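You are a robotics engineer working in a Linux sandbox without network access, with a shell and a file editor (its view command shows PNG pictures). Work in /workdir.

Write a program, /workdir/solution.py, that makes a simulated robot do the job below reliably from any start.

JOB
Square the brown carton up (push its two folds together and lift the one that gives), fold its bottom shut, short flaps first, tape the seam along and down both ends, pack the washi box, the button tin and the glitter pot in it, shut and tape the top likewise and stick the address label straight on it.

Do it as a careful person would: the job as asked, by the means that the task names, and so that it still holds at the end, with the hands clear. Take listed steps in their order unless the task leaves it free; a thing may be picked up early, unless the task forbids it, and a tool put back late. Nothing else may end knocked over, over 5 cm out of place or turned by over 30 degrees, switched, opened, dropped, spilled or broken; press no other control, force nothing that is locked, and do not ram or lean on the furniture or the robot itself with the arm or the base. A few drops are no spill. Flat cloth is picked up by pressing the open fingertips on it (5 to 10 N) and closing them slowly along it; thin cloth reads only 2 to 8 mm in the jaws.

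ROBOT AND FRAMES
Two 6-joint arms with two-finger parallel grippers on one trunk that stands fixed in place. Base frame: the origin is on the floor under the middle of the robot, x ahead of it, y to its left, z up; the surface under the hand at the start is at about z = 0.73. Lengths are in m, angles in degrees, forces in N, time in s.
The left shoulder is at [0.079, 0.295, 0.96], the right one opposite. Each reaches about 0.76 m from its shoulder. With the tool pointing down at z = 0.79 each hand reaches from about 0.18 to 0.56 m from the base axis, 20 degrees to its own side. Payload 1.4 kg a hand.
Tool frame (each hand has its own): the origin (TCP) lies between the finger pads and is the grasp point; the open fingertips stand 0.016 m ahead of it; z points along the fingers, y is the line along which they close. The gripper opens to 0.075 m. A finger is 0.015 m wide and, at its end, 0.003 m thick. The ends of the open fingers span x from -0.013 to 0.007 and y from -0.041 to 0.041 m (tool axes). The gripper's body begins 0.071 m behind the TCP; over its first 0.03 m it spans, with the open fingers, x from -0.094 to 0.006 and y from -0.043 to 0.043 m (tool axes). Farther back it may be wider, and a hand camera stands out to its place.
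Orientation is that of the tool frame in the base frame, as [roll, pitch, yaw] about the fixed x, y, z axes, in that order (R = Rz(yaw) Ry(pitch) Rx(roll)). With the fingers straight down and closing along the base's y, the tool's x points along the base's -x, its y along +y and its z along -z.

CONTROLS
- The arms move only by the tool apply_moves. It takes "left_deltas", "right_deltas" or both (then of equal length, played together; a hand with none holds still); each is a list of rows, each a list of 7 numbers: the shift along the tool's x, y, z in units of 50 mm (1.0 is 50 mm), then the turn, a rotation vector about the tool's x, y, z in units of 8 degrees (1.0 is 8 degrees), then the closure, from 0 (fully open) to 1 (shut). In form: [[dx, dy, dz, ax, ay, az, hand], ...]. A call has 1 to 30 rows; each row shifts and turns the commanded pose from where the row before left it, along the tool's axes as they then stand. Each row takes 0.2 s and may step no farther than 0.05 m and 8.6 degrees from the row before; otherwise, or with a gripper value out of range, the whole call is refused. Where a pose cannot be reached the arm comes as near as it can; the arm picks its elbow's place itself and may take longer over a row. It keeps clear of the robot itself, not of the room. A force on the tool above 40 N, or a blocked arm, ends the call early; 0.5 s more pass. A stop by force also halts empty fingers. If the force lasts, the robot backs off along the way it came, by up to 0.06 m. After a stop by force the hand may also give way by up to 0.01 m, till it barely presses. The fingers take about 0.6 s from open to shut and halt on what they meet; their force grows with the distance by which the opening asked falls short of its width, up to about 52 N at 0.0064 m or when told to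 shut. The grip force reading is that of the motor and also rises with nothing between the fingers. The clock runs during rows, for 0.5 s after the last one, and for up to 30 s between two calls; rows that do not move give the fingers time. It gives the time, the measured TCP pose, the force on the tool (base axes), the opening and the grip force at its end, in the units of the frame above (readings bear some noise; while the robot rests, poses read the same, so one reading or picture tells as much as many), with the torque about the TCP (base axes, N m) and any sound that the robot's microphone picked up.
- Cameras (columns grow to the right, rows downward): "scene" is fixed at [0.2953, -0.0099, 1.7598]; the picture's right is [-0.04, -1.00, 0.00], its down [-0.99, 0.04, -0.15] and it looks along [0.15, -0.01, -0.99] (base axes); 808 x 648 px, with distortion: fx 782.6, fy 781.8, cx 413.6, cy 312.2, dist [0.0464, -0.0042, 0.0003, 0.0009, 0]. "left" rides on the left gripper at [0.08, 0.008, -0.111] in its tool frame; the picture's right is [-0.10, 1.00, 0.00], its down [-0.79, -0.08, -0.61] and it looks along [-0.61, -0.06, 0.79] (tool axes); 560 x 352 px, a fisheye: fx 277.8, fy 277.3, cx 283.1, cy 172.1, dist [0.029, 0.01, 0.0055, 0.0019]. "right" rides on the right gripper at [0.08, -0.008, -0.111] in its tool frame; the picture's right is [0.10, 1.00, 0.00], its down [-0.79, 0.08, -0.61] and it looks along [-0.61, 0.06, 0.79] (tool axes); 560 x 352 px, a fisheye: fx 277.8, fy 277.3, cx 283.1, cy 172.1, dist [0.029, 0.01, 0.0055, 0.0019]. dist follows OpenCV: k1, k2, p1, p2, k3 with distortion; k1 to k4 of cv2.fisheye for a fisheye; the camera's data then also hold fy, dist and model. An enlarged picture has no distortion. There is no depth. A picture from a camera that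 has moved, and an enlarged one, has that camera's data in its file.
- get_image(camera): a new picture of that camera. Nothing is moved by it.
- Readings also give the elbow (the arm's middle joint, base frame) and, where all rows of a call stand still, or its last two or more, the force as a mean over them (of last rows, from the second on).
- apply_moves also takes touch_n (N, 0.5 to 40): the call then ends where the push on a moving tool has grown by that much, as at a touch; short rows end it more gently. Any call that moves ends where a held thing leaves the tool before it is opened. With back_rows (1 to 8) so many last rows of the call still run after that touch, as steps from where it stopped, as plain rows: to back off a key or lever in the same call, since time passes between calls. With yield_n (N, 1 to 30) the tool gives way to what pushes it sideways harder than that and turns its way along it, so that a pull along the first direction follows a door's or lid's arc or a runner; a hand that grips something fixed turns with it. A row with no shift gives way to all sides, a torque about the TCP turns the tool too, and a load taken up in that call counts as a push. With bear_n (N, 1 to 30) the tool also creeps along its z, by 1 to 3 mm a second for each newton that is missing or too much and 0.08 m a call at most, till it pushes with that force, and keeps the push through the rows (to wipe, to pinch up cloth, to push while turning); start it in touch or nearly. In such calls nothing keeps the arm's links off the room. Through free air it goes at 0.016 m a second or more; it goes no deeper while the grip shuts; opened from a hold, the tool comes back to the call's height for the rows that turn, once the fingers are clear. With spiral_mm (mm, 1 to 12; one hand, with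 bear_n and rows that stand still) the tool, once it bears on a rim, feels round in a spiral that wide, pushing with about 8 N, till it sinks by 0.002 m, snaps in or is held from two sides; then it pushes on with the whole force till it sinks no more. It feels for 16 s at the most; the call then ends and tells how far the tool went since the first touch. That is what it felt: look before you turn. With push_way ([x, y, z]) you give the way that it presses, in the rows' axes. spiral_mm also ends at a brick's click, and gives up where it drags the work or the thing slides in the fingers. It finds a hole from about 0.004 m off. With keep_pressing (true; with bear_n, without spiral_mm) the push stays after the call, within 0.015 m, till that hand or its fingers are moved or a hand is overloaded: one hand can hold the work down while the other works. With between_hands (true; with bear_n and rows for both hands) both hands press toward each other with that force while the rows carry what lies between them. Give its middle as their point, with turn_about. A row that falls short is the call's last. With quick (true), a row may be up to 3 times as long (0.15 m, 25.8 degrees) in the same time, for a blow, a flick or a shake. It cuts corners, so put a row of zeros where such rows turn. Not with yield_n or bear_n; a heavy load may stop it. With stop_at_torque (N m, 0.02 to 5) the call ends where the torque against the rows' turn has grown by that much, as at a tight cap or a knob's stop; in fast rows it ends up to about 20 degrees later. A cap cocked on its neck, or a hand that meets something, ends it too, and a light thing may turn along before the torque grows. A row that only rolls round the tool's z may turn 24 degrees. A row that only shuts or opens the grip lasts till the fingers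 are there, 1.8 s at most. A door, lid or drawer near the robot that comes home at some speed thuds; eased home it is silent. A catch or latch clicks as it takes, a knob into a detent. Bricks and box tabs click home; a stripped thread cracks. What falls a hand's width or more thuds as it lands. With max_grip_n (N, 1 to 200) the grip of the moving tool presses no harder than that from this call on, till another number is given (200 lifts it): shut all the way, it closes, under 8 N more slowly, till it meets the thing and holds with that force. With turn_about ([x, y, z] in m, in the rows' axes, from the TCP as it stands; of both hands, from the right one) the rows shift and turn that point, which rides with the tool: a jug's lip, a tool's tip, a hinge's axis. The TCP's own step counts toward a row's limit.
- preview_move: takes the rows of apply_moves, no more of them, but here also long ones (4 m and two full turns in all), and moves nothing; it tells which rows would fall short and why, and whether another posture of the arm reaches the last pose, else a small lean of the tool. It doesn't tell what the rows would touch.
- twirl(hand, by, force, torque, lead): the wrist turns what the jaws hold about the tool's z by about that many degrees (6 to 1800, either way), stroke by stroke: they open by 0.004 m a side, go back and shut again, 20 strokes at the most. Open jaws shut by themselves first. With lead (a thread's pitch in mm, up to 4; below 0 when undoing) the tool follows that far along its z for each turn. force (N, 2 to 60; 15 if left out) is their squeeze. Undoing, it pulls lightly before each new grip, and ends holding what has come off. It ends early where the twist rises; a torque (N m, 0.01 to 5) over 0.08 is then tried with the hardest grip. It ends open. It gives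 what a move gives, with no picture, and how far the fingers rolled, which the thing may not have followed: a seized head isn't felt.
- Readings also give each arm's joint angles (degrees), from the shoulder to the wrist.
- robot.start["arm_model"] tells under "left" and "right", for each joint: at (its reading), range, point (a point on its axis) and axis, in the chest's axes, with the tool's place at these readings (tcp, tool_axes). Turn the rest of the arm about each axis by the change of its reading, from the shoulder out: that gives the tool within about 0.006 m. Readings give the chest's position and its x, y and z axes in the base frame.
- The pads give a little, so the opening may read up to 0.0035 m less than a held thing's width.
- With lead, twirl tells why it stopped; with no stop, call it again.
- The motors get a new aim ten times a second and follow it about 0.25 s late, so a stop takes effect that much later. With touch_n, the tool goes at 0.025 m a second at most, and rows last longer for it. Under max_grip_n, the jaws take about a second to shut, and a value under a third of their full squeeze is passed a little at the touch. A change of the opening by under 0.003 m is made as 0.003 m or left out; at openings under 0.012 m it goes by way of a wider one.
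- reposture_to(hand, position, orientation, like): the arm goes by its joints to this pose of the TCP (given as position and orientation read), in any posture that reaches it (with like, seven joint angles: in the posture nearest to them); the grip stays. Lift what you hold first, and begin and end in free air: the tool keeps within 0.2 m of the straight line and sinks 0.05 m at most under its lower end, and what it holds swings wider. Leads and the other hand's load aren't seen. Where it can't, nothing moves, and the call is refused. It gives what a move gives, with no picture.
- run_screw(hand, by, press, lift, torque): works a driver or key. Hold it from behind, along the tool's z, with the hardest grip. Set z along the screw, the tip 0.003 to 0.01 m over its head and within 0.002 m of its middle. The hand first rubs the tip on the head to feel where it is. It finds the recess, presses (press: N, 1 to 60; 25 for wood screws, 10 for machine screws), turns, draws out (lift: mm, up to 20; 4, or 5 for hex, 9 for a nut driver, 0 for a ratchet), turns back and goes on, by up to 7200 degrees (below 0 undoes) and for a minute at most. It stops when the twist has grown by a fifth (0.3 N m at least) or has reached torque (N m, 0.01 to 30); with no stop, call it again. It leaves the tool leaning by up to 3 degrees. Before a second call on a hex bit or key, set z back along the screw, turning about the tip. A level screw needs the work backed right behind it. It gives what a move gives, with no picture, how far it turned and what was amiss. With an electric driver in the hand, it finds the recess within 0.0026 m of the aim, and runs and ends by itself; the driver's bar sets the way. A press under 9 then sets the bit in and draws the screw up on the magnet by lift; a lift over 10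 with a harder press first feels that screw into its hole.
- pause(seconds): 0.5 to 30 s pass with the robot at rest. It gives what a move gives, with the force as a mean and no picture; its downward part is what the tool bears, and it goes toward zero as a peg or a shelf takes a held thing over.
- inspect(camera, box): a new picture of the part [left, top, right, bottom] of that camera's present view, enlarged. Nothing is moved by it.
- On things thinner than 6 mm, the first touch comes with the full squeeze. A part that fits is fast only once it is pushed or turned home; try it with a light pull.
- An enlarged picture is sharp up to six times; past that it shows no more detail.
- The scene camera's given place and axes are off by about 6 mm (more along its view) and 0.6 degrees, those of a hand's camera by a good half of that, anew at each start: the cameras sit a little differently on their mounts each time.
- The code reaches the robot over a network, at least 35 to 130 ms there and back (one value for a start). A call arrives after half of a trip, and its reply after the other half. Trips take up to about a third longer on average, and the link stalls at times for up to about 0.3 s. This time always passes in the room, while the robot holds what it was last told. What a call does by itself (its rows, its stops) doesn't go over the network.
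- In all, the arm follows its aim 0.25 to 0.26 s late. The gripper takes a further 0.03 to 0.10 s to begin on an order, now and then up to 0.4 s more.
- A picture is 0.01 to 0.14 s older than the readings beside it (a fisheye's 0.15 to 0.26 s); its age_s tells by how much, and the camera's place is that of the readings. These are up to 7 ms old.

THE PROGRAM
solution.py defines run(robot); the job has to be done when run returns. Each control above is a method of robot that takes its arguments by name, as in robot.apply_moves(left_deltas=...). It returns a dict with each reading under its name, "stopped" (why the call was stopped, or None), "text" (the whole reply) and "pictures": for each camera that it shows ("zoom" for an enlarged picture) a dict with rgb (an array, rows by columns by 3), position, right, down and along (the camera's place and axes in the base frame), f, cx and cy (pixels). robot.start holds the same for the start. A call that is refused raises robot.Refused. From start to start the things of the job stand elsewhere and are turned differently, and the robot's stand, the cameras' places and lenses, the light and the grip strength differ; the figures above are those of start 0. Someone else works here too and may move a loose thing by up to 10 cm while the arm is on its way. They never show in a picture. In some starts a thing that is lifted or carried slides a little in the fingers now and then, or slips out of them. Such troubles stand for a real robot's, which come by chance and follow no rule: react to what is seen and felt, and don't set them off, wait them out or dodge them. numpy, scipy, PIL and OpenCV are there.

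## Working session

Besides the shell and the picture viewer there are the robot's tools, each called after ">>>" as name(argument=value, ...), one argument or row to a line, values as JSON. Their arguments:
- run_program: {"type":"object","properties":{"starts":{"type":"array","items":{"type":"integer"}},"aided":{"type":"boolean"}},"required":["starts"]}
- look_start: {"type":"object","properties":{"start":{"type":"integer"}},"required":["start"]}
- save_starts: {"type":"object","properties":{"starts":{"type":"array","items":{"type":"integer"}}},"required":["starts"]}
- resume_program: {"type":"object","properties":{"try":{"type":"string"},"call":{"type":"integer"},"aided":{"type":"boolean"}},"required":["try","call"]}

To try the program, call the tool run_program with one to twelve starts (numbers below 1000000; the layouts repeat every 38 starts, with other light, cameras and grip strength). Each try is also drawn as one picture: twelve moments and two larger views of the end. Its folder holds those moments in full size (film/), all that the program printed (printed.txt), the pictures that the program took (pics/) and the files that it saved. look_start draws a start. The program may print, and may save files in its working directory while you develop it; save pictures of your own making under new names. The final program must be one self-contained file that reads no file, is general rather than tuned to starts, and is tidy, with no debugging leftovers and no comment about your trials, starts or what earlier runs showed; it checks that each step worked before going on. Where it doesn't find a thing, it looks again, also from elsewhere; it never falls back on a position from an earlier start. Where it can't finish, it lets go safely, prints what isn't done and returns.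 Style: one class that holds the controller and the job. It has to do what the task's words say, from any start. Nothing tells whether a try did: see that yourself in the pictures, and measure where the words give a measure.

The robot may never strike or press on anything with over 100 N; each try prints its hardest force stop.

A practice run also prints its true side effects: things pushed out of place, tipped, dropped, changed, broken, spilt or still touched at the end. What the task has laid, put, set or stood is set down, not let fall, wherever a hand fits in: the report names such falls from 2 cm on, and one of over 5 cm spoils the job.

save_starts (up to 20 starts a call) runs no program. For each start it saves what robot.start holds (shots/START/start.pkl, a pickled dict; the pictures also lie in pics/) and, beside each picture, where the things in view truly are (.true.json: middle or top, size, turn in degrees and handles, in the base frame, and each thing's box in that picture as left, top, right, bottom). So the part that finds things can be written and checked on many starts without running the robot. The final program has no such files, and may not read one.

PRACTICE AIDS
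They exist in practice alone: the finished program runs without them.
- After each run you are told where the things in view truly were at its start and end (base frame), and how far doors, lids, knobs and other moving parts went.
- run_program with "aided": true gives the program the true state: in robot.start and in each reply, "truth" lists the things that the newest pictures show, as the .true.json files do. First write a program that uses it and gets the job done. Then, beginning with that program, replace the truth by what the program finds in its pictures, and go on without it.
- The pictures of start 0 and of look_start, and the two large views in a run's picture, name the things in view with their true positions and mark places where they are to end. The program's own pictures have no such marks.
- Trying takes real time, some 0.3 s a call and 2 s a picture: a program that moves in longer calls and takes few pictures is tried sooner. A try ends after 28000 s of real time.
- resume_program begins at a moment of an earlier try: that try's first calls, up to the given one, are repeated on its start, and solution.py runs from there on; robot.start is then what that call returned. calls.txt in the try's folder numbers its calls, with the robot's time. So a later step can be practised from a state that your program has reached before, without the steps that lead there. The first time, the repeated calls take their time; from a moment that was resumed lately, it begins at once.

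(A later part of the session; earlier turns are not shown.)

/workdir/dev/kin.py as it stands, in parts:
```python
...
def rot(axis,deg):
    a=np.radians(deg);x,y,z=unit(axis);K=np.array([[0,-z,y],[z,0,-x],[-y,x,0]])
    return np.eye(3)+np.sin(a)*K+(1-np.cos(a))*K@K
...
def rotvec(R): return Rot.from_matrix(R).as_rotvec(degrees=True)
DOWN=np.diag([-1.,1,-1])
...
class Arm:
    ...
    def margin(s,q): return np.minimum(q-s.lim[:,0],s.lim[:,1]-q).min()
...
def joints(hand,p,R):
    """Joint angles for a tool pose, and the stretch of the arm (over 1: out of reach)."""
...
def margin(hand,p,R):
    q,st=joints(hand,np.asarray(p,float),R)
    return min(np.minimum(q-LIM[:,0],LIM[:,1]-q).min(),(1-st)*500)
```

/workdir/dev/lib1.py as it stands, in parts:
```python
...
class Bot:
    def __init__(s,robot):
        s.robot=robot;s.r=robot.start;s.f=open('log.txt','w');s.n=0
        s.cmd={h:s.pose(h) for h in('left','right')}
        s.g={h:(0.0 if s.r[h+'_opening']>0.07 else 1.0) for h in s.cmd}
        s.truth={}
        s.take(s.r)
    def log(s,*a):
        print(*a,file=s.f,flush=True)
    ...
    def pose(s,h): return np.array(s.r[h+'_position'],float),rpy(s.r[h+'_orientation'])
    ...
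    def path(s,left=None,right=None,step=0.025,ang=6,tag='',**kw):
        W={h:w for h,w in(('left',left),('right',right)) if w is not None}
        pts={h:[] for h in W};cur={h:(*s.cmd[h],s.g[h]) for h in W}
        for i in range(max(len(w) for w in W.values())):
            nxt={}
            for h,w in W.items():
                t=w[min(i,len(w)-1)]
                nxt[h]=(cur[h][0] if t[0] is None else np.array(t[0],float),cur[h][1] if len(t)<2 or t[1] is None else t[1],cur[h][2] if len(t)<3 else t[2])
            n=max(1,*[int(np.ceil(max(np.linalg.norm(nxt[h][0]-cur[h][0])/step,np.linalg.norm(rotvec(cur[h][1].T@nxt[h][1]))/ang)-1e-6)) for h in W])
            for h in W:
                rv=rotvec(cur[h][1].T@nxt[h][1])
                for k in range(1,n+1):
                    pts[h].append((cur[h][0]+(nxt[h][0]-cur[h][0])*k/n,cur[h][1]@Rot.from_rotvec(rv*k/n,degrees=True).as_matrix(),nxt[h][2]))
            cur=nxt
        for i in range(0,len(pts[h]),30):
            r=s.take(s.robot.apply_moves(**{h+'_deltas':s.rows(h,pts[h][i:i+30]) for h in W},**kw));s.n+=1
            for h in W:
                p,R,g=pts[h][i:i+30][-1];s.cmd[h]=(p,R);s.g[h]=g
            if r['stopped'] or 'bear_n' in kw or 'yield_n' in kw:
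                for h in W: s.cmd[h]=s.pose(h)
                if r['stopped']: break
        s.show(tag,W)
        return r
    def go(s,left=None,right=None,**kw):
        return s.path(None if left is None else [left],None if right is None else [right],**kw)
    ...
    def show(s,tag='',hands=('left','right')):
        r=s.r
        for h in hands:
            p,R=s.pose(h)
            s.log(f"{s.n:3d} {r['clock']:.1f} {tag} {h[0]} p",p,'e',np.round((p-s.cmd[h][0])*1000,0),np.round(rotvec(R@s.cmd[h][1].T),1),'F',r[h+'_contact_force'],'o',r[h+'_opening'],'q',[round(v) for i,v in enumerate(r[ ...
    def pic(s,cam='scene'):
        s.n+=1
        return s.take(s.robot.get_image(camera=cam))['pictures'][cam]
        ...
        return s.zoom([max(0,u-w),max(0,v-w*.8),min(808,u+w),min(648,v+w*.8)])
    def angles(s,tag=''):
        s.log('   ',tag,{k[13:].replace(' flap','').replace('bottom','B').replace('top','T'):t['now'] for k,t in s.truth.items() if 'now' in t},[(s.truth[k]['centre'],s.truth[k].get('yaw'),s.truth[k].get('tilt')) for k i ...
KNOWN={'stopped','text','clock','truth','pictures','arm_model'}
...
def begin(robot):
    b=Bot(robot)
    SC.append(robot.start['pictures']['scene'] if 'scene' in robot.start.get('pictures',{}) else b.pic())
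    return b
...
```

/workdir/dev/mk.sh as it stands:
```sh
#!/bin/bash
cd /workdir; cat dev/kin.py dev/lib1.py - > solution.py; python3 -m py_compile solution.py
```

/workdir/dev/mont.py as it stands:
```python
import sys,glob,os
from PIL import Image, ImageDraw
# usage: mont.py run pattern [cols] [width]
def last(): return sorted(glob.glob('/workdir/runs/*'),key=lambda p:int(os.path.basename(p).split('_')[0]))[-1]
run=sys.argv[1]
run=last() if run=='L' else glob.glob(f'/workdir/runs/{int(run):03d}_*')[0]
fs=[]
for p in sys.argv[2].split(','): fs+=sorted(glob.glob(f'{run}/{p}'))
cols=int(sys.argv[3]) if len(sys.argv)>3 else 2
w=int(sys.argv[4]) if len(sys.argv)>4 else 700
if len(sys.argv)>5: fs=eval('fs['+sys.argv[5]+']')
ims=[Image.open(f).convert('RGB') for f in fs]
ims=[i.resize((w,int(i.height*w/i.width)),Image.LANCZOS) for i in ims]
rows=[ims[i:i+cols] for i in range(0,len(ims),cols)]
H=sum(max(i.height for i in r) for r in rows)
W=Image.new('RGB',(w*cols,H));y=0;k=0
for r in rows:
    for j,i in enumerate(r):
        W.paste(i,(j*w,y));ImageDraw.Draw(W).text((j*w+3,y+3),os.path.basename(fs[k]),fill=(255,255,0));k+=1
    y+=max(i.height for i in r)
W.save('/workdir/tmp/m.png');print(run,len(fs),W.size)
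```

>>> run_program(
  starts=[15],
  aided=true,
)

```text
start 15: the program ran to its end; ended at 40 s after 23 calls; force stops 0; side effects: swap washi is still touched; picture: runs/010_start15/film.png
truly, at the start (base frame, m): brown carton middle [0.434, -0.145, 0.732], turned -90.0 degrees; washi box middle [0.461, 0.101, 0.75], turned -81.0 degrees; brown carton inside top [0.391, -0.145, 0.813], turned -90.0 degrees; button tin middle [0.535, 0.163, 0.752], turned -68.0 degrees; glitter pot middle [0.553, 0.075, 0.761], turned -78.0 degrees; address label middle [0.658, 0.143, 0.811], turned -78.0 degrees; brown carton left bottom flap middle [0.349, -0.115, 0.738], turned to 0.0 degrees (shut 90.0, open 0.0); brown carton front bottom flap middle [0.345, -0.145, 0.732], turned to 0.0 degrees (shut 90.0, open 0.0); brown carton back bottom flap middle [0.345, -0.305, 0.741], turned to 0.0 degrees (shut 90.0, open 0.0); brown carton left wall middle [0.434, -0.115, 0.738], turned to 2.0 degrees (shut 90.0, open 0.0); brown carton right bottom flap middle [0.349, -0.335, 0.735], turned to -0.0 degrees (shut 90.0, open 0.0); brown carton back wall middle [0.434, -0.305, 0.741], turned to 178.0 degrees (shut 90.0, open 0.0); brown carton right wall middle [0.434, -0.335, 0.735], turned to 2.0 degrees (shut 90.0, open 0.0); brown carton left top flap middle [0.518, -0.115, 0.738], turned to 0.0 degrees (shut 90.0, open 0.0); brown carton front top flap middle [0.522, -0.145, 0.732], turned to 0.0 degrees (shut 90.0, open 0.0); brown carton back top flap middle [0.522, -0.305, 0.741], turned to 0.0 degrees (shut 90.0, open 0.0)
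truly, at the end (base frame, m): brown carton middle [0.434, -0.122, 0.732], turned -90.0 degrees; washi box middle [0.468, 0.075, 0.75], turned -83.0 degrees; brown carton inside top [0.392, -0.122, 0.813], turned -90.0 degrees; button tin middle [0.535, 0.161, 0.752], turned -68.0 degrees; glitter pot middle [0.554, 0.073, 0.761], turned -78.0 degrees; address label middle [0.659, 0.142, 0.811], turned -78.0 degrees; brown carton left wall middle [0.434, -0.092, 0.738], turned to 2.0 degrees (shut 90.0, open 0.0); brown carton left bottom flap middle [0.349, -0.092, 0.738], turned to 0.0 degrees (shut 90.0, open 0.0); brown carton left top flap middle [0.519, -0.093, 0.738], turned to 0.0 degrees (shut 90.0, open 0.0); brown carton front bottom flap middle [0.345, -0.122, 0.732], turned to 0.0 degrees (shut 90.0, open 0.0); brown carton front top flap middle [0.523, -0.123, 0.732], turned to 0.0 degrees (shut 90.0, open 0.0); brown carton right wall middle [0.433, -0.312, 0.735], turned to 2.0 degrees (shut 90.0, open 0.0); brown carton back wall middle [0.433, -0.282, 0.741], turned to 178.0 degrees (shut 90.0, open 0.0); card mat middle [0.588, 0.127, 0.733], turned -78.0 degrees; brown carton right bottom flap middle [0.348, -0.312, 0.735], turned to -0.0 degrees (shut 90.0, open 0.0); brown carton right top flap middle [0.518, -0.313, 0.735], turned to -0.0 degrees (shut 90.0, open 0.0)
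truly, parts that move: brown carton left bottom flap turns from 90 (shut) to 0 (open) degrees: 0 at the start, 0 to 0 on the way, 0 at the end; brown carton front bottom flap turns from 90 (shut) to 0 (open) degrees: 0 at the start, 0 to 0 on the way, 0 at the end; brown carton back bottom flap turns from 90 (shut) to 0 (open) degrees: 0 at the start, 0 to 0 on the way, 0 at the end; brown carton left wall turns from 90 (shut) to 0 (open) degrees: 2 at the start, 2 to 2 on the way, 2 at the end; brown carton right bottom flap turns from 90 (shut) to 0 (open) degrees: -0 at the start, -0 to -0 on the way, -0 at the end; brown carton back wall turns from 90 (shut) to 0 (open) degrees: 178 at the start, 178 to 178 on the way, 178 at the end; brown carton right wall turns from 90 (shut) to 0 (open) degrees: 2 at the start, 2 to 2 on the way, 2 at the end; brown carton left top flap turns from 90 (shut) to 0 (open) degrees: 0 at the start, 0 to 0 on the way, 0 at the end
```

```bash
cd /workdir; dev/lg 60 300 | sed "s/'//g"; python3 dev/mont.py L 'pics/0*.png' 4 450 3:
```

```text
runs/010_start15
(array([25.0402, 60.2179, 88.3683,  4.6468, 46.0488, 36.0087]), np.float64(0.7955563872865452)) (array([-27.7178,  68.7827,  59.7697,  69.4869,  59.4854, -32.6763]), np.float64(0.9205192427756644))
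  1 3.6  l p [0.4315 0.0072 0.8583] e [-2.  5. -2.] [1.6 0.3 0.3] F [-5.2, 1.3, 0.3] o 0.0 q [22, 42, 90, 25, 46, 32]  right hand out of reach, approached as far as the arm can:row 15 (row 15: joint 4 at its end (1 is at the shoulder); short by 0.017 m and 2.0 degrees)
  1 3.6  r p [ 0.4292 -0.4369  0.8699] e [-5. 12.  7.] [-2.8 -0.4 -0.3] F [-5.6, 4.2, 0.8] o 0.0 q [-29, 56, 53, 87, 62, -33]  right hand out of reach, approached as far as the arm can:row 15 (row 15: joint 4 at its end (1 is at the shoulder); short by 0.017 m and 2.0 degrees)
  2 5.1  l p [0.4324 0.0006 0.7599] e [-2.  3. -0.] [ 0.7  0.3 -0. ] F [-5.0, 2.1, 2.3] o 0.0 q [23, 56, 91, 9, 46, 33] 
  2 5.1  r p [ 0.4244 -0.4334  0.7727] e [-10.  11.  10.] [-1.9  0.8  0. ] F [-1.3, 0.2, 1.3] o 0.0 q [-29, 64, 62, 72, 62, -33] 
  3 6.6  l p [ 0.432  -0.0033  0.747 ] e [-2. -1. 11.] [-1.2  1.5  0. ] F [-6.8, 5.4, 15.4] o 0.0 q [22, 59, 90, 6, 44, 34] 
  3 6.6  r p [ 0.4251 -0.4307  0.7521] e [-9. 13. 13.] [-0.7  0.5 -0.3] F [-3.7, 3.1, 5.5] o 0.0 q [-29, 66, 62, 70, 60, -33] 
     {left B: 0.0, front B: 0.0, back B: 0.0, left wall: 2.0, right B: -0.0, back wall: 178.0, right wall: 2.0, left T: 0.0, front T: 0.0, back T: 0.0, right T: -0.0} [([0.434, -0.145, 0.732], -90.0, 0), ([0.453, -0.537, 0.761], 0.0, 4)]
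  5 8.2  l p [ 0.4357 -0.0275  0.746 ] e [ 2.  0. 10.] [-1.5 -0.1 -0.4] F [-4.0, 5.8, 12.3] o 0.0 q [25, 60, 88, 4, 45, 37] 
  5 8.2  r p [ 0.4252 -0.4134  0.7455] e [-9.  6.  6.] [-1.8 -0.2  0.4] F [4.0, -4.5, 2.1] o 0.0 q [-26, 64, 69, 64, 61, -31] 
     {left B: 0.0, front B: 0.0, back B: 0.0, left wall: 2.0, right B: -0.0, back wall: 178.0, right wall: 2.0, left T: 0.0, front T: 0.0, back T: 0.0, right T: -0.0} [([0.434, -0.137, 0.732], -90.0, 0), ([0.453, -0.534, 0.762], 0.0, 8)]
     {left B: 0.0, front B: 0.0, back B: 0.0, left wall: 2.0, right B: -0.0, back wall: 178.0, right wall: 2.0, left T: 0.0, front T: 0.0, back T: 0.0, right T: -0.0} [([0.434, -0.136, 0.732], -90.0, 0), ([0.453, -0.534, 0.762], 0.0, 8)]
  8 9.6  r p [ 0.425  -0.4013  0.7563] e [-9.  8.  3.] [-2.1  0.2  0.5] F [5.3, -3.4, -2.7] o 0.0 q [-25, 61, 71, 63, 61, -30] 
    3 {left B: 0.0, front B: 0.0, back B: 0.0, left wall: 2.0, right B: -0.0, back wall: 178.0, right wall: 2.0, left T: 0.0, front T: 0.0, back T: 0.0, right T: -0.0} [([0.434, -0.123, 0.732], -90.0, 0), ([0.453, -0.538, 0.759], 0.0, 0)]
  9 10.8  r p [ 0.4267 -0.4006  0.7674] e [-7.  7.  1.] [-2.4 -0.3  0.4] F [5.2, -3.6, -3.0] o 0.0 q [-25, 59, 72, 64, 61, -29] 
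    8 {left B: 0.0, front B: 0.0, back B: 0.0, left wall: 2.0, right B: -0.0, back wall: 178.0, right wall: 2.0, left T: 0.0, front T: 0.0, back T: 0.0, right T: -0.0} [([0.434, -0.122, 0.732], -90.0, 0), ([0.453, -0.538, 0.759], 0.0, 0)]
 10 12.1  r p [ 0.4266 -0.3952  0.7848] e [-7.  9.  1.] [-2.4 -0.3  0.4] F [5.3, -3.2, -1.7] o 0.0 q [-24, 57, 72, 66, 60, -29] 
    15 {left B: 0.0, front B: 0.0, back B: 0.0, left wall: 2.0, right B: -0.0, back wall: 178.0, right wall: 2.0, left T: 0.0, front T: 0.0, back T: 0.0, right T: -0.0} [([0.434, -0.122, 0.732], -90.0, 0), ([0.453, -0.538, 0.759], 0.0, 0)]
 11 13.8  r p [ 0.4263 -0.387   0.8089] e [-8.  9.  2.] [-2.4 -0.4  0.4] F [5.8, -3.1, -1.9] o 0.0 q [-23, 53, 73, 68, 60, -28] 
    25 {left B: 0.0, front B: 0.0, back B: 0.0, left wall: 2.0, right B: -0.0, back wall: 178.0, right wall: 2.0, left T: 0.0, front T: 0.0, back T: 0.0, right T: -0.0} [([0.434, -0.122, 0.732], -90.0, 0), ([0.453, -0.538, 0.759], 0.0, 0)]
 13 16.1  r p [ 0.4271 -0.3659  0.8404] e [-7.  9.  1.] [-2.4 -0.4  0.4] F [4.6, -2.8, -1.5] o 0.0 q [-21, 48, 75, 70, 60, -25] 
    40 {left B: 0.0, front B: 0.0, back B: 0.0, left wall: 2.0, right B: -0.0, back wall: 178.0, right wall: 2.0, left T: 0.0, front T: 0.0, back T: 0.0, right T: -0.0} [([0.434, -0.122, 0.732], -90.0, 0), ([0.453, -0.538, 0.759], 0.0, 0)]
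 14 18.6  r p [ 0.4246 -0.3214  0.8683] e [-9. 13.  1.] [-2.2  0.3  0.4] F [4.9, -1.7, -1.2] o 0.0 q [-15, 42, 79, 69, 59, -18] 
    60 {left B: 0.0, front B: 0.0, back B: 0.0, left wall: 2.0, right B: -0.0, back wall: 178.0, right wall: 2.0, left T: 0.0, front T: 0.0, back T: 0.0, right T: -0.0} [([0.434, -0.122, 0.732], -90.0, 0), ([0.453, -0.538, 0.759], 0.0, 0)]
 16 21.2  r p [ 0.4251 -0.2757  0.883 ] e [-9. 13. -1.] [-2.2  0.3  0.4] F [6.1, -1.7, -0.9] o 0.0 q [-9, 38, 82, 66, 58, -11] 
    80 {left B: 0.0, front B: 0.0, back B: 0.0, left wall: 2.0, right B: -0.0, back wall: 178.0, right wall: 2.0, left T: 0.0, front T: 0.0, back T: 0.0, right T: -0.0} [([0.434, -0.122, 0.732], -90.0, 0), ([0.453, -0.538, 0.759], 0.0, 0)]
 17 23.3  r p [ 0.4248 -0.2396  0.8832] e [-9. 12. -2.] [-2.3  0.3  0.4] F [5.2, -1.4, -0.6] o 0.0 q [-4, 36, 86, 62, 57, -5] 
    95 {left B: 0.0, front B: 0.0, back B: 0.0, left wall: 2.0, right B: -0.0, back wall: 178.0, right wall: 2.0, left T: 0.0, front T: 0.0, back T: 0.0, right T: -0.0} [([0.434, -0.122, 0.732], -90.0, 0), ([0.453, -0.538, 0.759], 0.0, 0)]
 18 25.4  r p [ 0.4255 -0.2039  0.8746] e [-9. 12. -3.] [-2.4  0.3  0.3] F [4.0, -0.4, -0.8] o 0.0 q [1, 36, 88, 56, 57, 1] 
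    110 {left B: 0.0, front B: 0.0, back B: 0.0, left wall: 2.0, right B: -0.0, back wall: 178.0, right wall: 2.0, left T: 0.0, front T: 0.0, back T: 0.0, right T: -0.0} [([0.434, -0.122, 0.732], -90.0, 0), ([0.453, -0.538, 0.759], 0.0, 0)]
 20 29.6  r p [ 0.4276 -0.3522  0.9431] e [-6. 32. -3.] [-1.5 -0.7 -0.6] F [-5.5, 3.3, -1.6] o 0.0 q [-20, 42, 62, 87, 58, -22]  right hand out of reach, approached as far as the arm can:row 18 (row 18: joint 4 at its end (1 is at the shoulder); short by 0.005 m and 0.0 degrees)
     {left B: 0.0, front B: 0.0, back B: 0.0, left wall: 2.0, right B: -0.0, back wall: 178.0, right wall: 2.0, left T: 0.0, front T: 0.0, back T: 0.0, right T: -0.0} [([0.434, -0.122, 0.732], -90.0, 0), ([0.453, -0.538, 0.759], 0.0, 0)]
     {left B: 0.0, front B: 0.0, back B: 0.0, left wall: 2.0, right B: -0.0, back wall: 178.0, right wall: 2.0, left T: 0.0, front T: 0.0, back T: 0.0, right T: -0.0} [([0.434, -0.122, 0.732], -90.0, 0), ([0.453, -0.538, 0.759], 0.0, 0)]
/workdir/runs/010_start15 8 (1800, 720)
```

View /workdir/tmp/m.png

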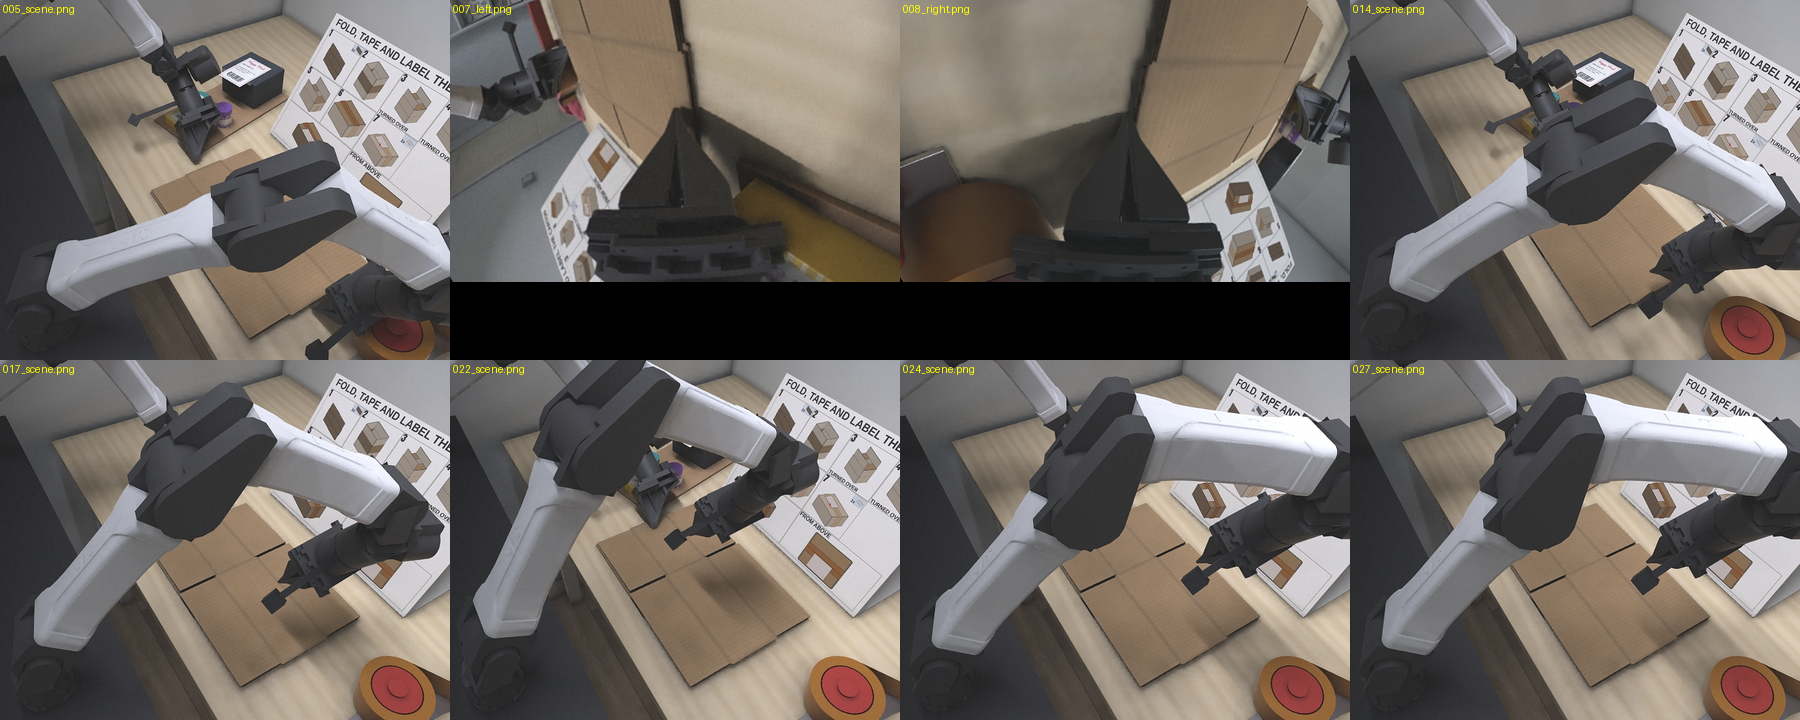

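```bash
cd /workdir
python3 - <<'E'
import sys;sys.path.insert(0,'dev')
from kin import *
def tip(p,R): return (np.array(p,float)-0.016*R[:,2],R)
for x,y in((0.434,-0.035),(0.50,-0.08),(0.52,-0.1),(0.36,0)):
  for name,R in(('fw35',rot(Y,-35)@DOWN),('fw30,side25',rot(X,-25)@rot(Y,-30)@DOWN),('fw25,side35',rot(X,-35)@rot(Y,-25)@DOWN),('az-50,40',rot(Z,-50)@rot(Y,-40)@DOWN),('az-90,40',rot(Z,-90)@rot(Y,-40)@DOWN)):
    print(x,y,name,*joints('left',*tip([x,y,0.73],R)))
E
```

```text
0.434 -0.035 fw35 [ 47.6443  50.5187  91.5275  12.6981 115.0785  41.9391] 0.7785598827453243
0.434 -0.035 fw30,side25 [ 38.9007  45.0584 109.4331 -12.7505  91.6706  45.1203] 0.6714688641728782
0.434 -0.035 fw25,side35 [ 34.2735  46.6068 111.4184 -18.876   78.9552  46.3946] 0.6585377009117157
0.434 -0.035 az-50,40 [ 40.2343  45.2447 107.6806 -12.514   83.7407  -7.5109] 0.6827161828726944
0.434 -0.035 az-90,40 [ 33.9152  51.0086  92.4406  11.4623  57.7627 -48.7266] 0.7735364142473268
0.5 -0.08 fw35 [ 45.654   67.2838  57.5838  29.0536 114.2163  39.9654] 0.9278019800989469
0.5 -0.08 fw30,side25 [38.1524 57.7263 82.4593  1.5406 91.2072 44.5326] 0.8257163244536231
0.5 -0.08 fw25,side35 [34.2757 58.5056 85.007  -4.3638 78.9566 46.3963] 0.8129769310015156
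0.5 -0.08 az-50,40 [39.2841 58.3076 80.1521  2.0359 83.1356 -8.2485] 0.8369013303973261
0.5 -0.08 az-90,40 [ 33.9711  68.0723  57.4653  29.342   57.7865 -48.6667] 0.9281871927629343
0.52 -0.1 fw35 [ 45.621   78.268   35.2098  40.43   114.2018  39.9328] 0.9825433466010709
0.52 -0.1 fw30,side25 [38.5239 63.4647 70.4594  7.8089 91.4373 44.8243] 0.8801378074976001
0.52 -0.1 fw25,side35 [34.861  63.817  73.6398  1.6071 79.3398 46.8468] 0.8666296799528773
0.52 -0.1 az-50,40 [39.5902 64.3152 67.6832  8.4691 83.3304 -8.0107] 0.8913756031092599
0.52 -0.1 az-90,40 [ 34.5264  78.6074  35.9648  39.9926  58.0236 -48.074 ] 0.9812966672313613
0.36 0 fw35 [ 52.3531  39.0889 114.3175   3.4381 117.0104  46.7193] 0.6393022365847647
0.36 0 fw30,side25 [ 42.2082  35.2343 131.3186 -24.6896  93.7163  47.7223] 0.5187116167439115
0.36 0 fw25,side35 [ 36.5085  37.607  133.5028 -32.2676  80.4217  48.1089] 0.5023386708083654
0.36 0 az-50,40 [ 43.777   35.1715 129.7557 -24.7606  86.0045  -4.7749] 0.5303128277343534
0.36 0 az-90,40 [ 35.8119  38.7891 117.9323  -2.8714  58.5829 -46.7137] 0.6147477813861043
```

```bash
cd /workdir; python3 - <<'E'
import re
s=open('dev/lib1.py').read()
s=s.replace("""            for h in W:
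                p,R,g=pts[h][i:i+30][-1];s.cmd[h]=(p,R);s.g[h]=g
""","""            for h in W:
                p,R,g=pts[h][i:i+30][-1];s.cmd[h]=(p,R);s.g[h]=g
                if any(k.startswith(h+' hand out') for k in r): s.cmd[h]=s.pose(h)
""")
s=s.replace("""s.log('   ',tag,{k[13:].replace(' flap','').replace('bottom','B').replace('top','T'):t['now'] for k,t in s.truth.items() if 'now' in t},[(s.truth[k]['centre'],s.truth[k].get('yaw'),s.truth[k].get('tilt')) for k in('brown carton','red tape gun') if k in s.truth])""",
"""T=s.truth;n=lambda k:round(T.get('brown carton '+k,{}).get('now',-999))
        s.log('     ',tag,'wall',n('left wall'),'B(l,r,f,b)',[n(k+' bottom flap') for k in('left','right','front','back')],'T',[n(k+' top flap') for k in('left','right','front','back')],*[(T[k]['centre'],T[k].get('yaw'),T[k].get('tilt')) for k in s.watch if k in T])""")
s=s.replace("s.truth={}","s.truth={};s.watch=['brown carton']")
s=s.replace("def angles(s,tag=''):\n        T=","def angles(s,tag=''):\n        T=")
s=s.replace("*[f'{k}:{v}' for k,v in r.items()","*[f'{k[:16]}:{v}' for k,v in r.items()")
s=s.replace("""'p',p,""","""'p',p,""").replace("""p",p,'e',np.round((p-s.cmd[h][0])*1000,0),np.round(rotvec(R@s.cmd[h][1].T),1)""",'''",np.round(p*1000).astype(int),'e',np.round((p-s.cmd[h][0])*1000).astype(int),np.round(rotvec(R@s.cmd[h][1].T)).astype(int)''')
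s=s.replace("'F',r[h+'_contact_force']","'F',np.round(r[h+'_contact_force']).astype(int)")
open('dev/lib1.py','w').write(s)
E
dev/mk.sh <<'E'
def run(robot):
    b=begin(robot)
    c=np.array([0.465,-0.049,0.73]);C=rot(Z,-2);ey=C@Y
    RL=C@rot(X,-10)@rot(Y,-25)@DOWN;RR=C@rot(X,30)@rot(Y,-20)@DOWN
    lf=c+0.11*ey
    b.go(left=tip(lf+0.02*ey+0.12*Z,RL),right=tip(c-0.35*ey+0.12*Z,RR))
    b.go(left=tip(lf+0.018*ey+0.02*Z,RL))
    b.go(left=tip(lf+0.018*ey-0.004*Z,RL),step=0.005)
    c=c-0.05*ey;lf=c+0.11*ey;hinge=c-0.11*ey+0.003*Z;rf=c-0.27*ey
    b.go(left=tip(lf-0.004*Z,RL),step=0.008);b.angles()
    b.go(right=tip(rf-0.02*ey+0.02*Z,RR))
    b.go(right=tip(rf-0.02*ey-0.004*Z,RR),step=0.005)
    b.go(right=tip(rf+0.008*ey-0.004*Z,RR),step=0.005);b.angles()
    b.pic('left');b.pic('right');b.pic()
    for a,r in((0,0.14),(3,0.135),(8,0.135),(15,0.135),(25,0.14),(40,0.14),(60,0.14),(80,0.14),(95,0.14),(105,0.14)):
        b.go(right=tip(hinge+r*(-ey*np.cos(np.radians(a))+Z*np.sin(np.radians(a))),RR),step=0.005)
        b.angles(a)
        if a in(25,60,105): b.pic()
    b.go(right=tip(hinge-0.12*ey+0.16*Z,RR),step=0.01)
    b.pic();b.angles()
    robot.pause(seconds=10);b.pic();b.angles()
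E
```

```text
(no output)
```

>>> run_program(
  starts=[26],
  aided=true,
)

```text
start 26: the program ran to its end; ended at 49 s after 27 calls; force stops 1, the hardest at 40 N; side effects: none; picture: runs/011_start26/film.png
truly, at the start (base frame, m): brown carton middle [0.465, -0.049, 0.732], turned -92.0 degrees; washi box middle [0.589, 0.405, 0.75], turned 169.0 degrees; brown carton inside top [0.422, -0.048, 0.813], turned -92.0 degrees; button tin middle [0.621, 0.315, 0.752], turned -178.0 degrees; glitter pot middle [0.532, 0.327, 0.761], turned 172.0 degrees; address label middle [0.561, 0.205, 0.811], turned 172.0 degrees; brown carton left bottom flap middle [0.381, -0.017, 0.738], turned to 0.0 degrees (shut 90.0, open 0.0); brown carton front bottom flap middle [0.376, -0.047, 0.732], turned to 0.0 degrees (shut 90.0, open 0.0); brown carton back bottom flap middle [0.371, -0.206, 0.741], turned to 0.0 degrees (shut 90.0, open 0.0); brown carton left wall middle [0.466, -0.019, 0.738], turned to 2.0 degrees (shut 90.0, open 0.0); brown carton back wall middle [0.459, -0.209, 0.741], turned to 178.0 degrees (shut 90.0, open 0.0); brown carton left top flap middle [0.55, -0.022, 0.738], turned to 0.0 degrees (shut 90.0, open 0.0); brown carton front top flap middle [0.553, -0.052, 0.732], turned to 0.0 degrees (shut 90.0, open 0.0); brown carton back top flap middle [0.548, -0.212, 0.741], turned to 0.0 degrees (shut 90.0, open 0.0); label feeder middle [0.557, 0.179, 0.773], turned 172.0 degrees
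truly, at the end (base frame, m): brown carton middle [0.465, -0.049, 0.732], turned -92.0 degrees; washi box middle [0.589, 0.405, 0.75], turned 169.0 degrees; brown carton inside top [0.422, -0.048, 0.813], turned -92.0 degrees; button tin middle [0.621, 0.315, 0.752], turned -178.0 degrees; glitter pot middle [0.532, 0.327, 0.761], turned 172.0 degrees; address label middle [0.561, 0.205, 0.811], turned 172.0 degrees; brown carton left wall middle [0.466, -0.019, 0.738], turned to 2.0 degrees (shut 90.0, open 0.0); brown carton left bottom flap middle [0.381, -0.017, 0.738], turned to 0.0 degrees (shut 90.0, open 0.0); brown carton left top flap middle [0.55, -0.022, 0.738], turned to 0.0 degrees (shut 90.0, open 0.0); label feeder middle [0.557, 0.179, 0.773], turned 172.0 degrees; brown carton front bottom flap middle [0.376, -0.047, 0.732], turned to 0.0 degrees (shut 90.0, open 0.0); brown carton front top flap middle [0.553, -0.052, 0.732], turned to 0.0 degrees (shut 90.0, open 0.0); brown carton right wall middle [0.458, -0.24, 0.735], turned to 2.0 degrees (shut 90.0, open 0.0); brown carton back wall middle [0.459, -0.209, 0.741], turned to 178.0 degrees (shut 90.0, open 0.0); brown carton right bottom flap middle [0.374, -0.237, 0.735], turned to -0.0 degrees (shut 90.0, open 0.0); brown carton right top flap middle [0.543, -0.242, 0.735], turned to -0.0 degrees (shut 90.0, open 0.0)
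truly, parts that move: brown carton left bottom flap turns from 90 (shut) to 0 (open) degrees: 0 at the start, 0 to 0 on the way, 0 at the end; brown carton front bottom flap turns from 90 (shut) to 0 (open) degrees: 0 at the start, 0 to 0 on the way, 0 at the end; brown carton back bottom flap turns from 90 (shut) to 0 (open) degrees: 0 at the start, 0 to 0 on the way, 0 at the end; brown carton left wall turns from 90 (shut) to 0 (open) degrees: 2 at the start, 2 to 2 on the way, 2 at the end; brown carton back wall turns from 90 (shut) to 0 (open) degrees: 178 at the start, 178 to 178 on the way, 178 at the end; brown carton left top flap turns from 90 (shut) to 0 (open) degrees: 0 at the start, 0 to 0 on the way, 0 at the end; brown carton front top flap turns from 90 (shut) to 0 (open) degrees: 0 at the start, 0 to 0 on the way, 0 at the end; brown carton back top flap turns from 90 (shut) to 0 (open) degrees: 0 at the start, 0 to 0 on the way, 0 at the end
```

```bash
cd /workdir; dev/lg 60 200; python3 dev/mont.py L 'pics/0*.png' 4 450 3:
```

```text
runs/011_start26
  1 4.6  l  [458  83 865] e [-5  0  1] [ 0  1 -1] F [-5  2  1] o 0.0 q [27, 29, 96, 29, 91, 26] 
  1 4.6  r  [ 448 -408  862] e [ 1 -2 -2] [-1  0 -1] F [-4  2  0] o 0.0 q [-27, 34, 91, 46, 56, -17] 
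  2 6.3  l  [458  82 766] e [-5  1  2] [ 1  1 -1] F [ 0 -1  3] o 0.0 q [27, 40, 103, 11, 92, 26] 
  3 7.8  l  [460  82 747] e [-3  0  7] [ 0  1 -1] F [-6  5 16] o 0.0 q [27, 43, 104, 7, 92, 26] 
  4 10.2  l  [457  69 745] e [-3 56  5] [15  0 -1] F [-6 17 30] o 0.0 q [34, 48, 93, 20, 107, 27] 
       wall 2 B(l,r,f,b) [0, -999, 0, 0] T [0, -999, 0, 0] ([0.465, -0.049, 0.732], -92.0, 0)
  5 11.8  r  [ 444 -396  763] e [-4  1  0] [0 1 0] F [-1  0  2] o 0.0 q [-26, 45, 99, 29, 56, -16] 
  6 13.3  r  [ 445 -396  745] e [-2  0  6] [1 0 0] F [-5 -4 15] o 0.0 q [-26, 48, 99, 26, 55, -16] 
  7 15.1  r  [ 444 -390  743] e [ -4 -22   4] [-4  1 -1] F [-11 -18  30] o 0.0 q [-24, 45, 103, 21, 60, -14] 
       wall 2 B(l,r,f,b) [0, -999, 0, 0] T [0, -999, 0, 0] ([0.465, -0.049, 0.732], -92.0, 0)
 11 16.8  r  [ 448 -385  746] e [0 0 0] [0 0 0] F [-3  1  2] o 0.0 q [-23, 44, 105, 19, 62, -12] stopped in row 3 (right hand): the force on the tool passed its limit at 40 N (the readings are from af
      0 wall 2 B(l,r,f,b) [0, 0, 0, 0] T [0, 0, 0, 0] ([0.465, -0.049, 0.732], -92.0, 0)
 12 18.8  r  [ 446 -357  750] e [-2 -6 -3] [-2  0  1] F [-1 -2  1] o 0.0 q [-20, 43, 105, 19, 58, -10]  stops so far:1, the hardest at 40 N
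      3 wall 2 B(l,r,f,b) [0, 0, 0, 0] T [0, 0, 0, 0] ([0.465, -0.049, 0.732], -92.0, 0)
 13 19.9  r  [ 447 -355  758] e [-2 -5 -7] [-2  0  1] F [ 1 -1 -3] o 0.0 q [-20, 42, 106, 20, 58, -10]  stops so far:1, the hardest at 40 N
      8 wall 2 B(l,r,f,b) [0, 0, 0, 0] T [0, 0, 0, 0] ([0.465, -0.049, 0.732], -92.0, 0)
 14 21.3  r  [ 447 -351  774] e [-2 -4 -7] [-1  0  1] F [ 1 -2 -4] o 0.0 q [-20, 40, 105, 23, 58, -10]  stops so far:1, the hardest at 40 N
      15 wall 2 B(l,r,f,b) [0, 0, 0, 0] T [0, 0, 0, 0] ([0.465, -0.049, 0.732], -92.0, 0)
 15 22.8  r  [ 448 -347  799] e [-2 -4 -7] [-1  0  1] F [ 0 -1 -2] o 0.0 q [-19, 36, 105, 26, 58, -9]  stops so far:1, the hardest at 40 N
      25 wall 2 B(l,r,f,b) [0, 0, 0, 0] T [0, 0, 0, 0] ([0.465, -0.049, 0.732], -92.0, 0)
 17 25.1  r  [ 449 -326  831] e [-1 -2 -5] [-1  0  1] F [ 1 -1 -2] o 0.0 q [-16, 31, 105, 30, 58, -6]  stops so far:1, the hardest at 40 N
      40 wall 2 B(l,r,f,b) [0, 0, 0, 0] T [0, 0, 0, 0] ([0.465, -0.049, 0.732], -92.0, 0)
 18 27.6  r  [ 451 -287  862] e [-1 -1 -5] [0 0 1] F [ 2 -2 -2] o 0.0 q [-11, 26, 106, 31, 59, 0]  stops so far:1, the hardest at 40 N
      60 wall 2 B(l,r,f,b) [0, 0, 0, 0] T [0, 0, 0, 0] ([0.465, -0.049, 0.732], -92.0, 0)
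 20 30.3  r  [ 448 -240  878] e [-5  0 -5] [0 1 1] F [ 2 -2 -2] o 0.0 q [-4, 22, 106, 31, 61, 8]  stops so far:1, the hardest at 40 N
      80 wall 2 B(l,r,f,b) [0, 0, 0, 0] T [0, 0, 0, 0] ([0.465, -0.049, 0.732], -92.0, 0)
 21 32.5  r  [ 450 -204  879] e [-4  0 -6] [-1  1  1] F [ 4 -1  0] o 0.0 q [2, 22, 107, 28, 64, 14]  stops so far:1, the hardest at 40 N
      95 wall 2 B(l,r,f,b) [0, 0, 0, 0] T [0, 0, 0, 0] ([0.465, -0.049, 0.732], -92.0, 0)
 22 34.0  r  [ 451 -180  878] e [-4  0 -3] [-1  1  1] F [0 0 1] o 0.0 q [6, 22, 108, 25, 65, 17]  stops so far:1, the hardest at 40 N
      105 wall 2 B(l,r,f,b) [0, 0, 0, 0] T [0, 0, 0, 0] ([0.465, -0.049, 0.732], -92.0, 0)
 24 37.9  r  [ 451 -337  902] e [ 1 -1 -4] [-1  0  0] F [-4  3  0] o 0.0 q [-18, 25, 96, 45, 58, -6]  stops so far:1, the hardest at 40 N
       wall 2 B(l,r,f,b) [0, 0, 0, 0] T [0, 0, 0, 0] ([0.465, -0.049, 0.732], -92.0, 0)
       wall 2 B(l,r,f,b) [0, 0, 0, 0] T [0, 0, 0, 0] ([0.465, -0.049, 0.732], -92.0, 0)
/workdir/runs/011_start26 8 (1800, 720)
```

View /workdir/tmp/m.png

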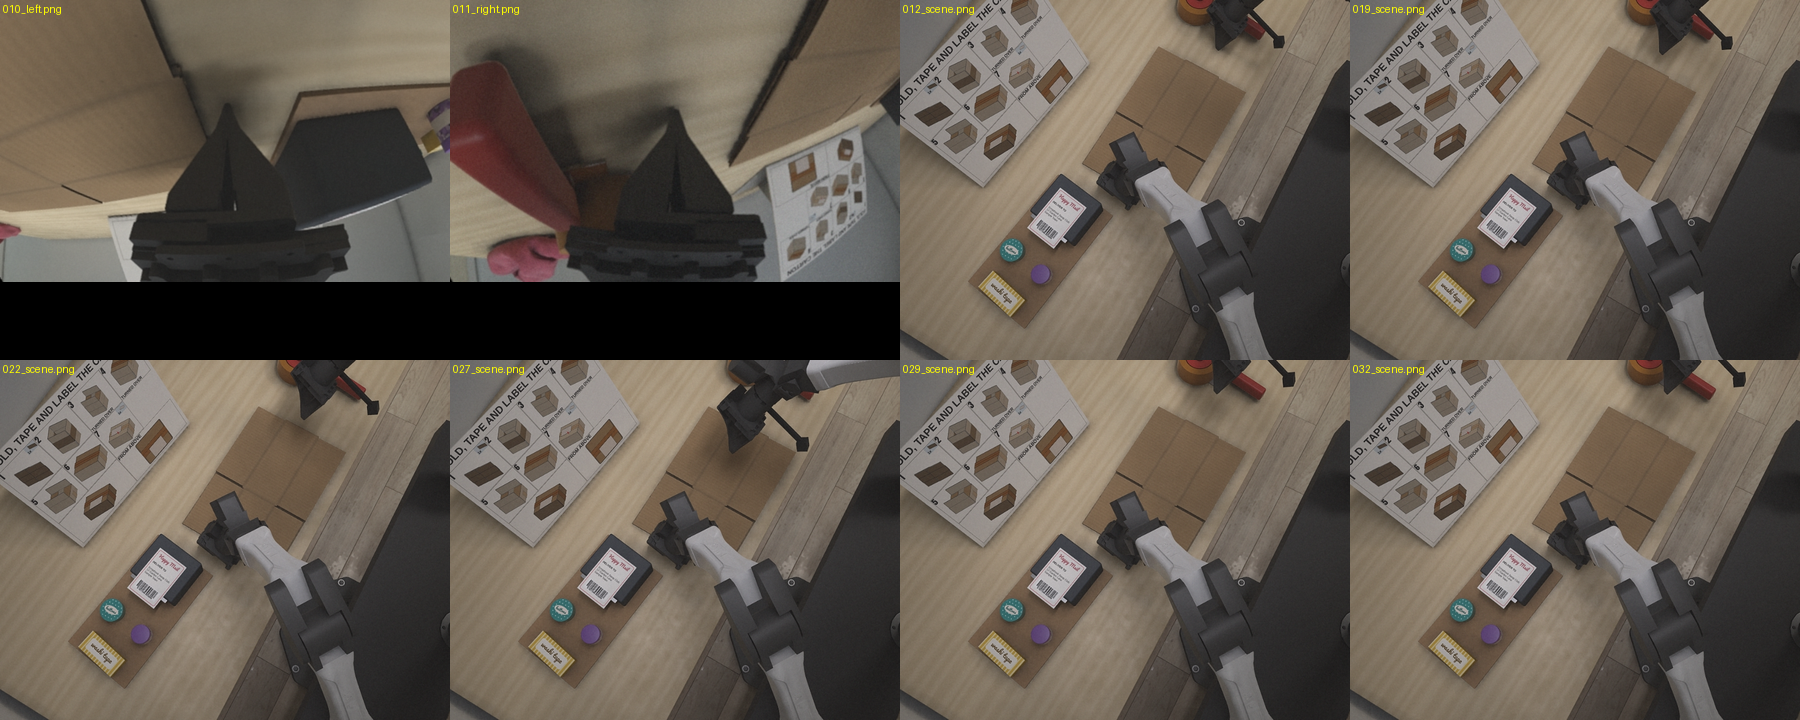

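```bash
cd /workdir
cat >> dev/lib1.py <<'E'
def shift(b,h,d,**kw): return b.go(**{h:(b.cmd[h][0]+np.array(d,float),)},**kw)
def settle(b,h,p,n=3,tol=0.001,mask=(1,1,1)):
    for i in range(n):
        e=(np.array(p)-b.pose(h)[0])*mask
        if np.linalg.norm(e)<tol: break
        shift(b,h,e,tag='settle')
def hover(b,h,gap=0.002):
    R=b.cmd[h][1]
    shift(b,h,-0.035*Z,step=0.002,touch_n=4,tag='touch')
    p=b.pose(h)[0];b.go(**{h:(p+0.003*Z,R)})
    settle(b,h,p+gap*Z,mask=(0,0,1),tol=0.0007)
E
dev/mk.sh <<'E'
def run(robot):
    b=begin(robot)
    c=np.array([0.465,-0.049,0.73]);C=rot(Z,-2);ey=C@Y
    RL=C@rot(X,-10)@rot(Y,-25)@DOWN;RR=C@rot(X,30)@rot(Y,-20)@DOWN
    lf=c+0.11*ey
    b.go(left=tip(lf+0.02*ey+0.12*Z,RL),right=tip(c-0.33*ey+0.12*Z,RR))
    b.go(left=tip(lf+0.018*ey+0.015*Z,RL),right=tip(c-0.33*ey+0.015*Z,RR))
    hover(b,'left');hover(b,'right')
    shift(b,'left',-0.05*ey,step=0.008);b.angles()
    c=np.array(b.truth['brown carton']['centre']);c[2]=0.73
    lf=c+0.11*ey;hinge=c-0.11*ey+0.003*Z;rf=c-0.27*ey
    shift(b,'right',ey*((rf-b.pose('right')[0])@ey-0.008),step=0.005);b.angles()
    b.pic('left');b.pic('right');b.pic()
    for i in range(4):
        shift(b,'right',ey*0.008,step=0.005);b.show('',['left']);b.angles()
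    b.pic('left');b.pic('right');b.pic()
    for a,r in((3,0.135),(8,0.135),(15,0.135),(25,0.14),(40,0.14),(60,0.14),(80,0.14),(95,0.14),(105,0.14)):
        b.go(right=tip(hinge+r*(-ey*np.cos(np.radians(a))+Z*np.sin(np.radians(a))),RR),step=0.005)
        b.angles(a)
        if a in(25,60,105): b.pic()
    b.go(right=tip(hinge-0.12*ey+0.16*Z,RR),step=0.01)
    b.pic();b.angles()
    robot.pause(seconds=10);b.pic();b.angles()
E
```

```text
(no output)
```

>>> run_program(
  starts=[26],
  aided=true,
)

```text
start 26: the program ran to its end; ended at 53 s after 37 calls; force stops 0; side effects: none; picture: runs/012_start26/film.png
truly, at the start (base frame, m): brown carton middle [0.465, -0.049, 0.732], turned -92.0 degrees; washi box middle [0.589, 0.405, 0.75], turned 169.0 degrees; brown carton inside top [0.422, -0.048, 0.813], turned -92.0 degrees; button tin middle [0.621, 0.315, 0.752], turned -178.0 degrees; glitter pot middle [0.532, 0.327, 0.761], turned 172.0 degrees; address label middle [0.561, 0.205, 0.811], turned 172.0 degrees; brown carton left bottom flap middle [0.381, -0.017, 0.738], turned to 0.0 degrees (shut 90.0, open 0.0); brown carton front bottom flap middle [0.376, -0.047, 0.732], turned to 0.0 degrees (shut 90.0, open 0.0); brown carton back bottom flap middle [0.371, -0.206, 0.741], turned to 0.0 degrees (shut 90.0, open 0.0); brown carton left wall middle [0.466, -0.019, 0.738], turned to 2.0 degrees (shut 90.0, open 0.0); brown carton back wall middle [0.459, -0.209, 0.741], turned to 178.0 degrees (shut 90.0, open 0.0); brown carton left top flap middle [0.55, -0.022, 0.738], turned to 0.0 degrees (shut 90.0, open 0.0); brown carton front top flap middle [0.553, -0.052, 0.732], turned to 0.0 degrees (shut 90.0, open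 0.0); brown carton back top flap middle [0.548, -0.212, 0.741], turned to 0.0 degrees (shut 90.0, open 0.0); label feeder middle [0.557, 0.179, 0.773], turned 172.0 degrees
truly, at the end (base frame, m): brown carton middle [0.481, -0.014, 0.732], turned -85.0 degrees; washi box middle [0.589, 0.405, 0.75], turned 169.0 degrees; brown carton inside top [0.44, -0.018, 0.814], turned -85.0 degrees; button tin middle [0.621, 0.315, 0.752], turned -178.0 degrees; glitter pot middle [0.532, 0.327, 0.761], turned 172.0 degrees; address label middle [0.561, 0.205, 0.811], turned 172.0 degrees; brown carton left wall middle [0.479, 0.016, 0.738], turned to 2.0 degrees (shut 90.0, open 0.0); brown carton left bottom flap middle [0.394, 0.008, 0.738], turned to 0.3 degrees (shut 90.0, open 0.0); label feeder middle [0.557, 0.18, 0.773], turned 172.0 degrees; brown carton left top flap middle [0.563, 0.024, 0.738], turned to 0.3 degrees (shut 90.0, open 0.0); brown carton front bottom flap middle [0.393, -0.022, 0.732], turned to 0.0 degrees (shut 90.0, open 0.0); brown carton front top flap middle [0.57, -0.006, 0.732], turned to -0.0 degrees (shut 90.0, open 0.0); brown carton right bottom flap middle [0.414, -0.211, 0.735], turned to 0.1 degrees (shut 90.0, open 0.0); brown carton right wall middle [0.499, -0.203, 0.735], turned to 2.0 degrees (shut 90.0, open 0.0); card mat middle [0.571, 0.277, 0.733], turned 172.0 degrees; brown carton back bottom flap middle [0.408, -0.181, 0.741], turned to 0.3 degrees (shut 90.0, open 0.0)
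truly, parts that move: brown carton left bottom flap turns from 90 (shut) to 0 (open) degrees: 0 at the start, 0 to 0.3 on the way, 0.3 at the end; brown carton front bottom flap turns from 90 (shut) to 0 (open) degrees: 0 at the start, 0 to 0 on the way, 0 at the end; brown carton back bottom flap turns from 90 (shut) to 0 (open) degrees: 0 at the start, 0 to 0.3 on the way, 0.3 at the end; brown carton left wall turns from 90 (shut) to 0 (open) degrees: 2 at the start, 2 to 2.1 on the way, 2 at the end; brown carton back wall turns from 90 (shut) to 0 (open) degrees: 178 at the start, 178 to 178 on the way, 178 at the end; brown carton left top flap turns from 90 (shut) to 0 (open) degrees: 0 at the start, 0 to 0.3 on the way, 0.3 at the end; brown carton front top flap turns from 90 (shut) to 0 (open) degrees: 0 at the start, -0.1 to 0 on the way, -0 at the end; brown carton back top flap turns from 90 (shut) to 0 (open) degrees: 0 at the start, 0 to 0 on the way, 0 at the end
```

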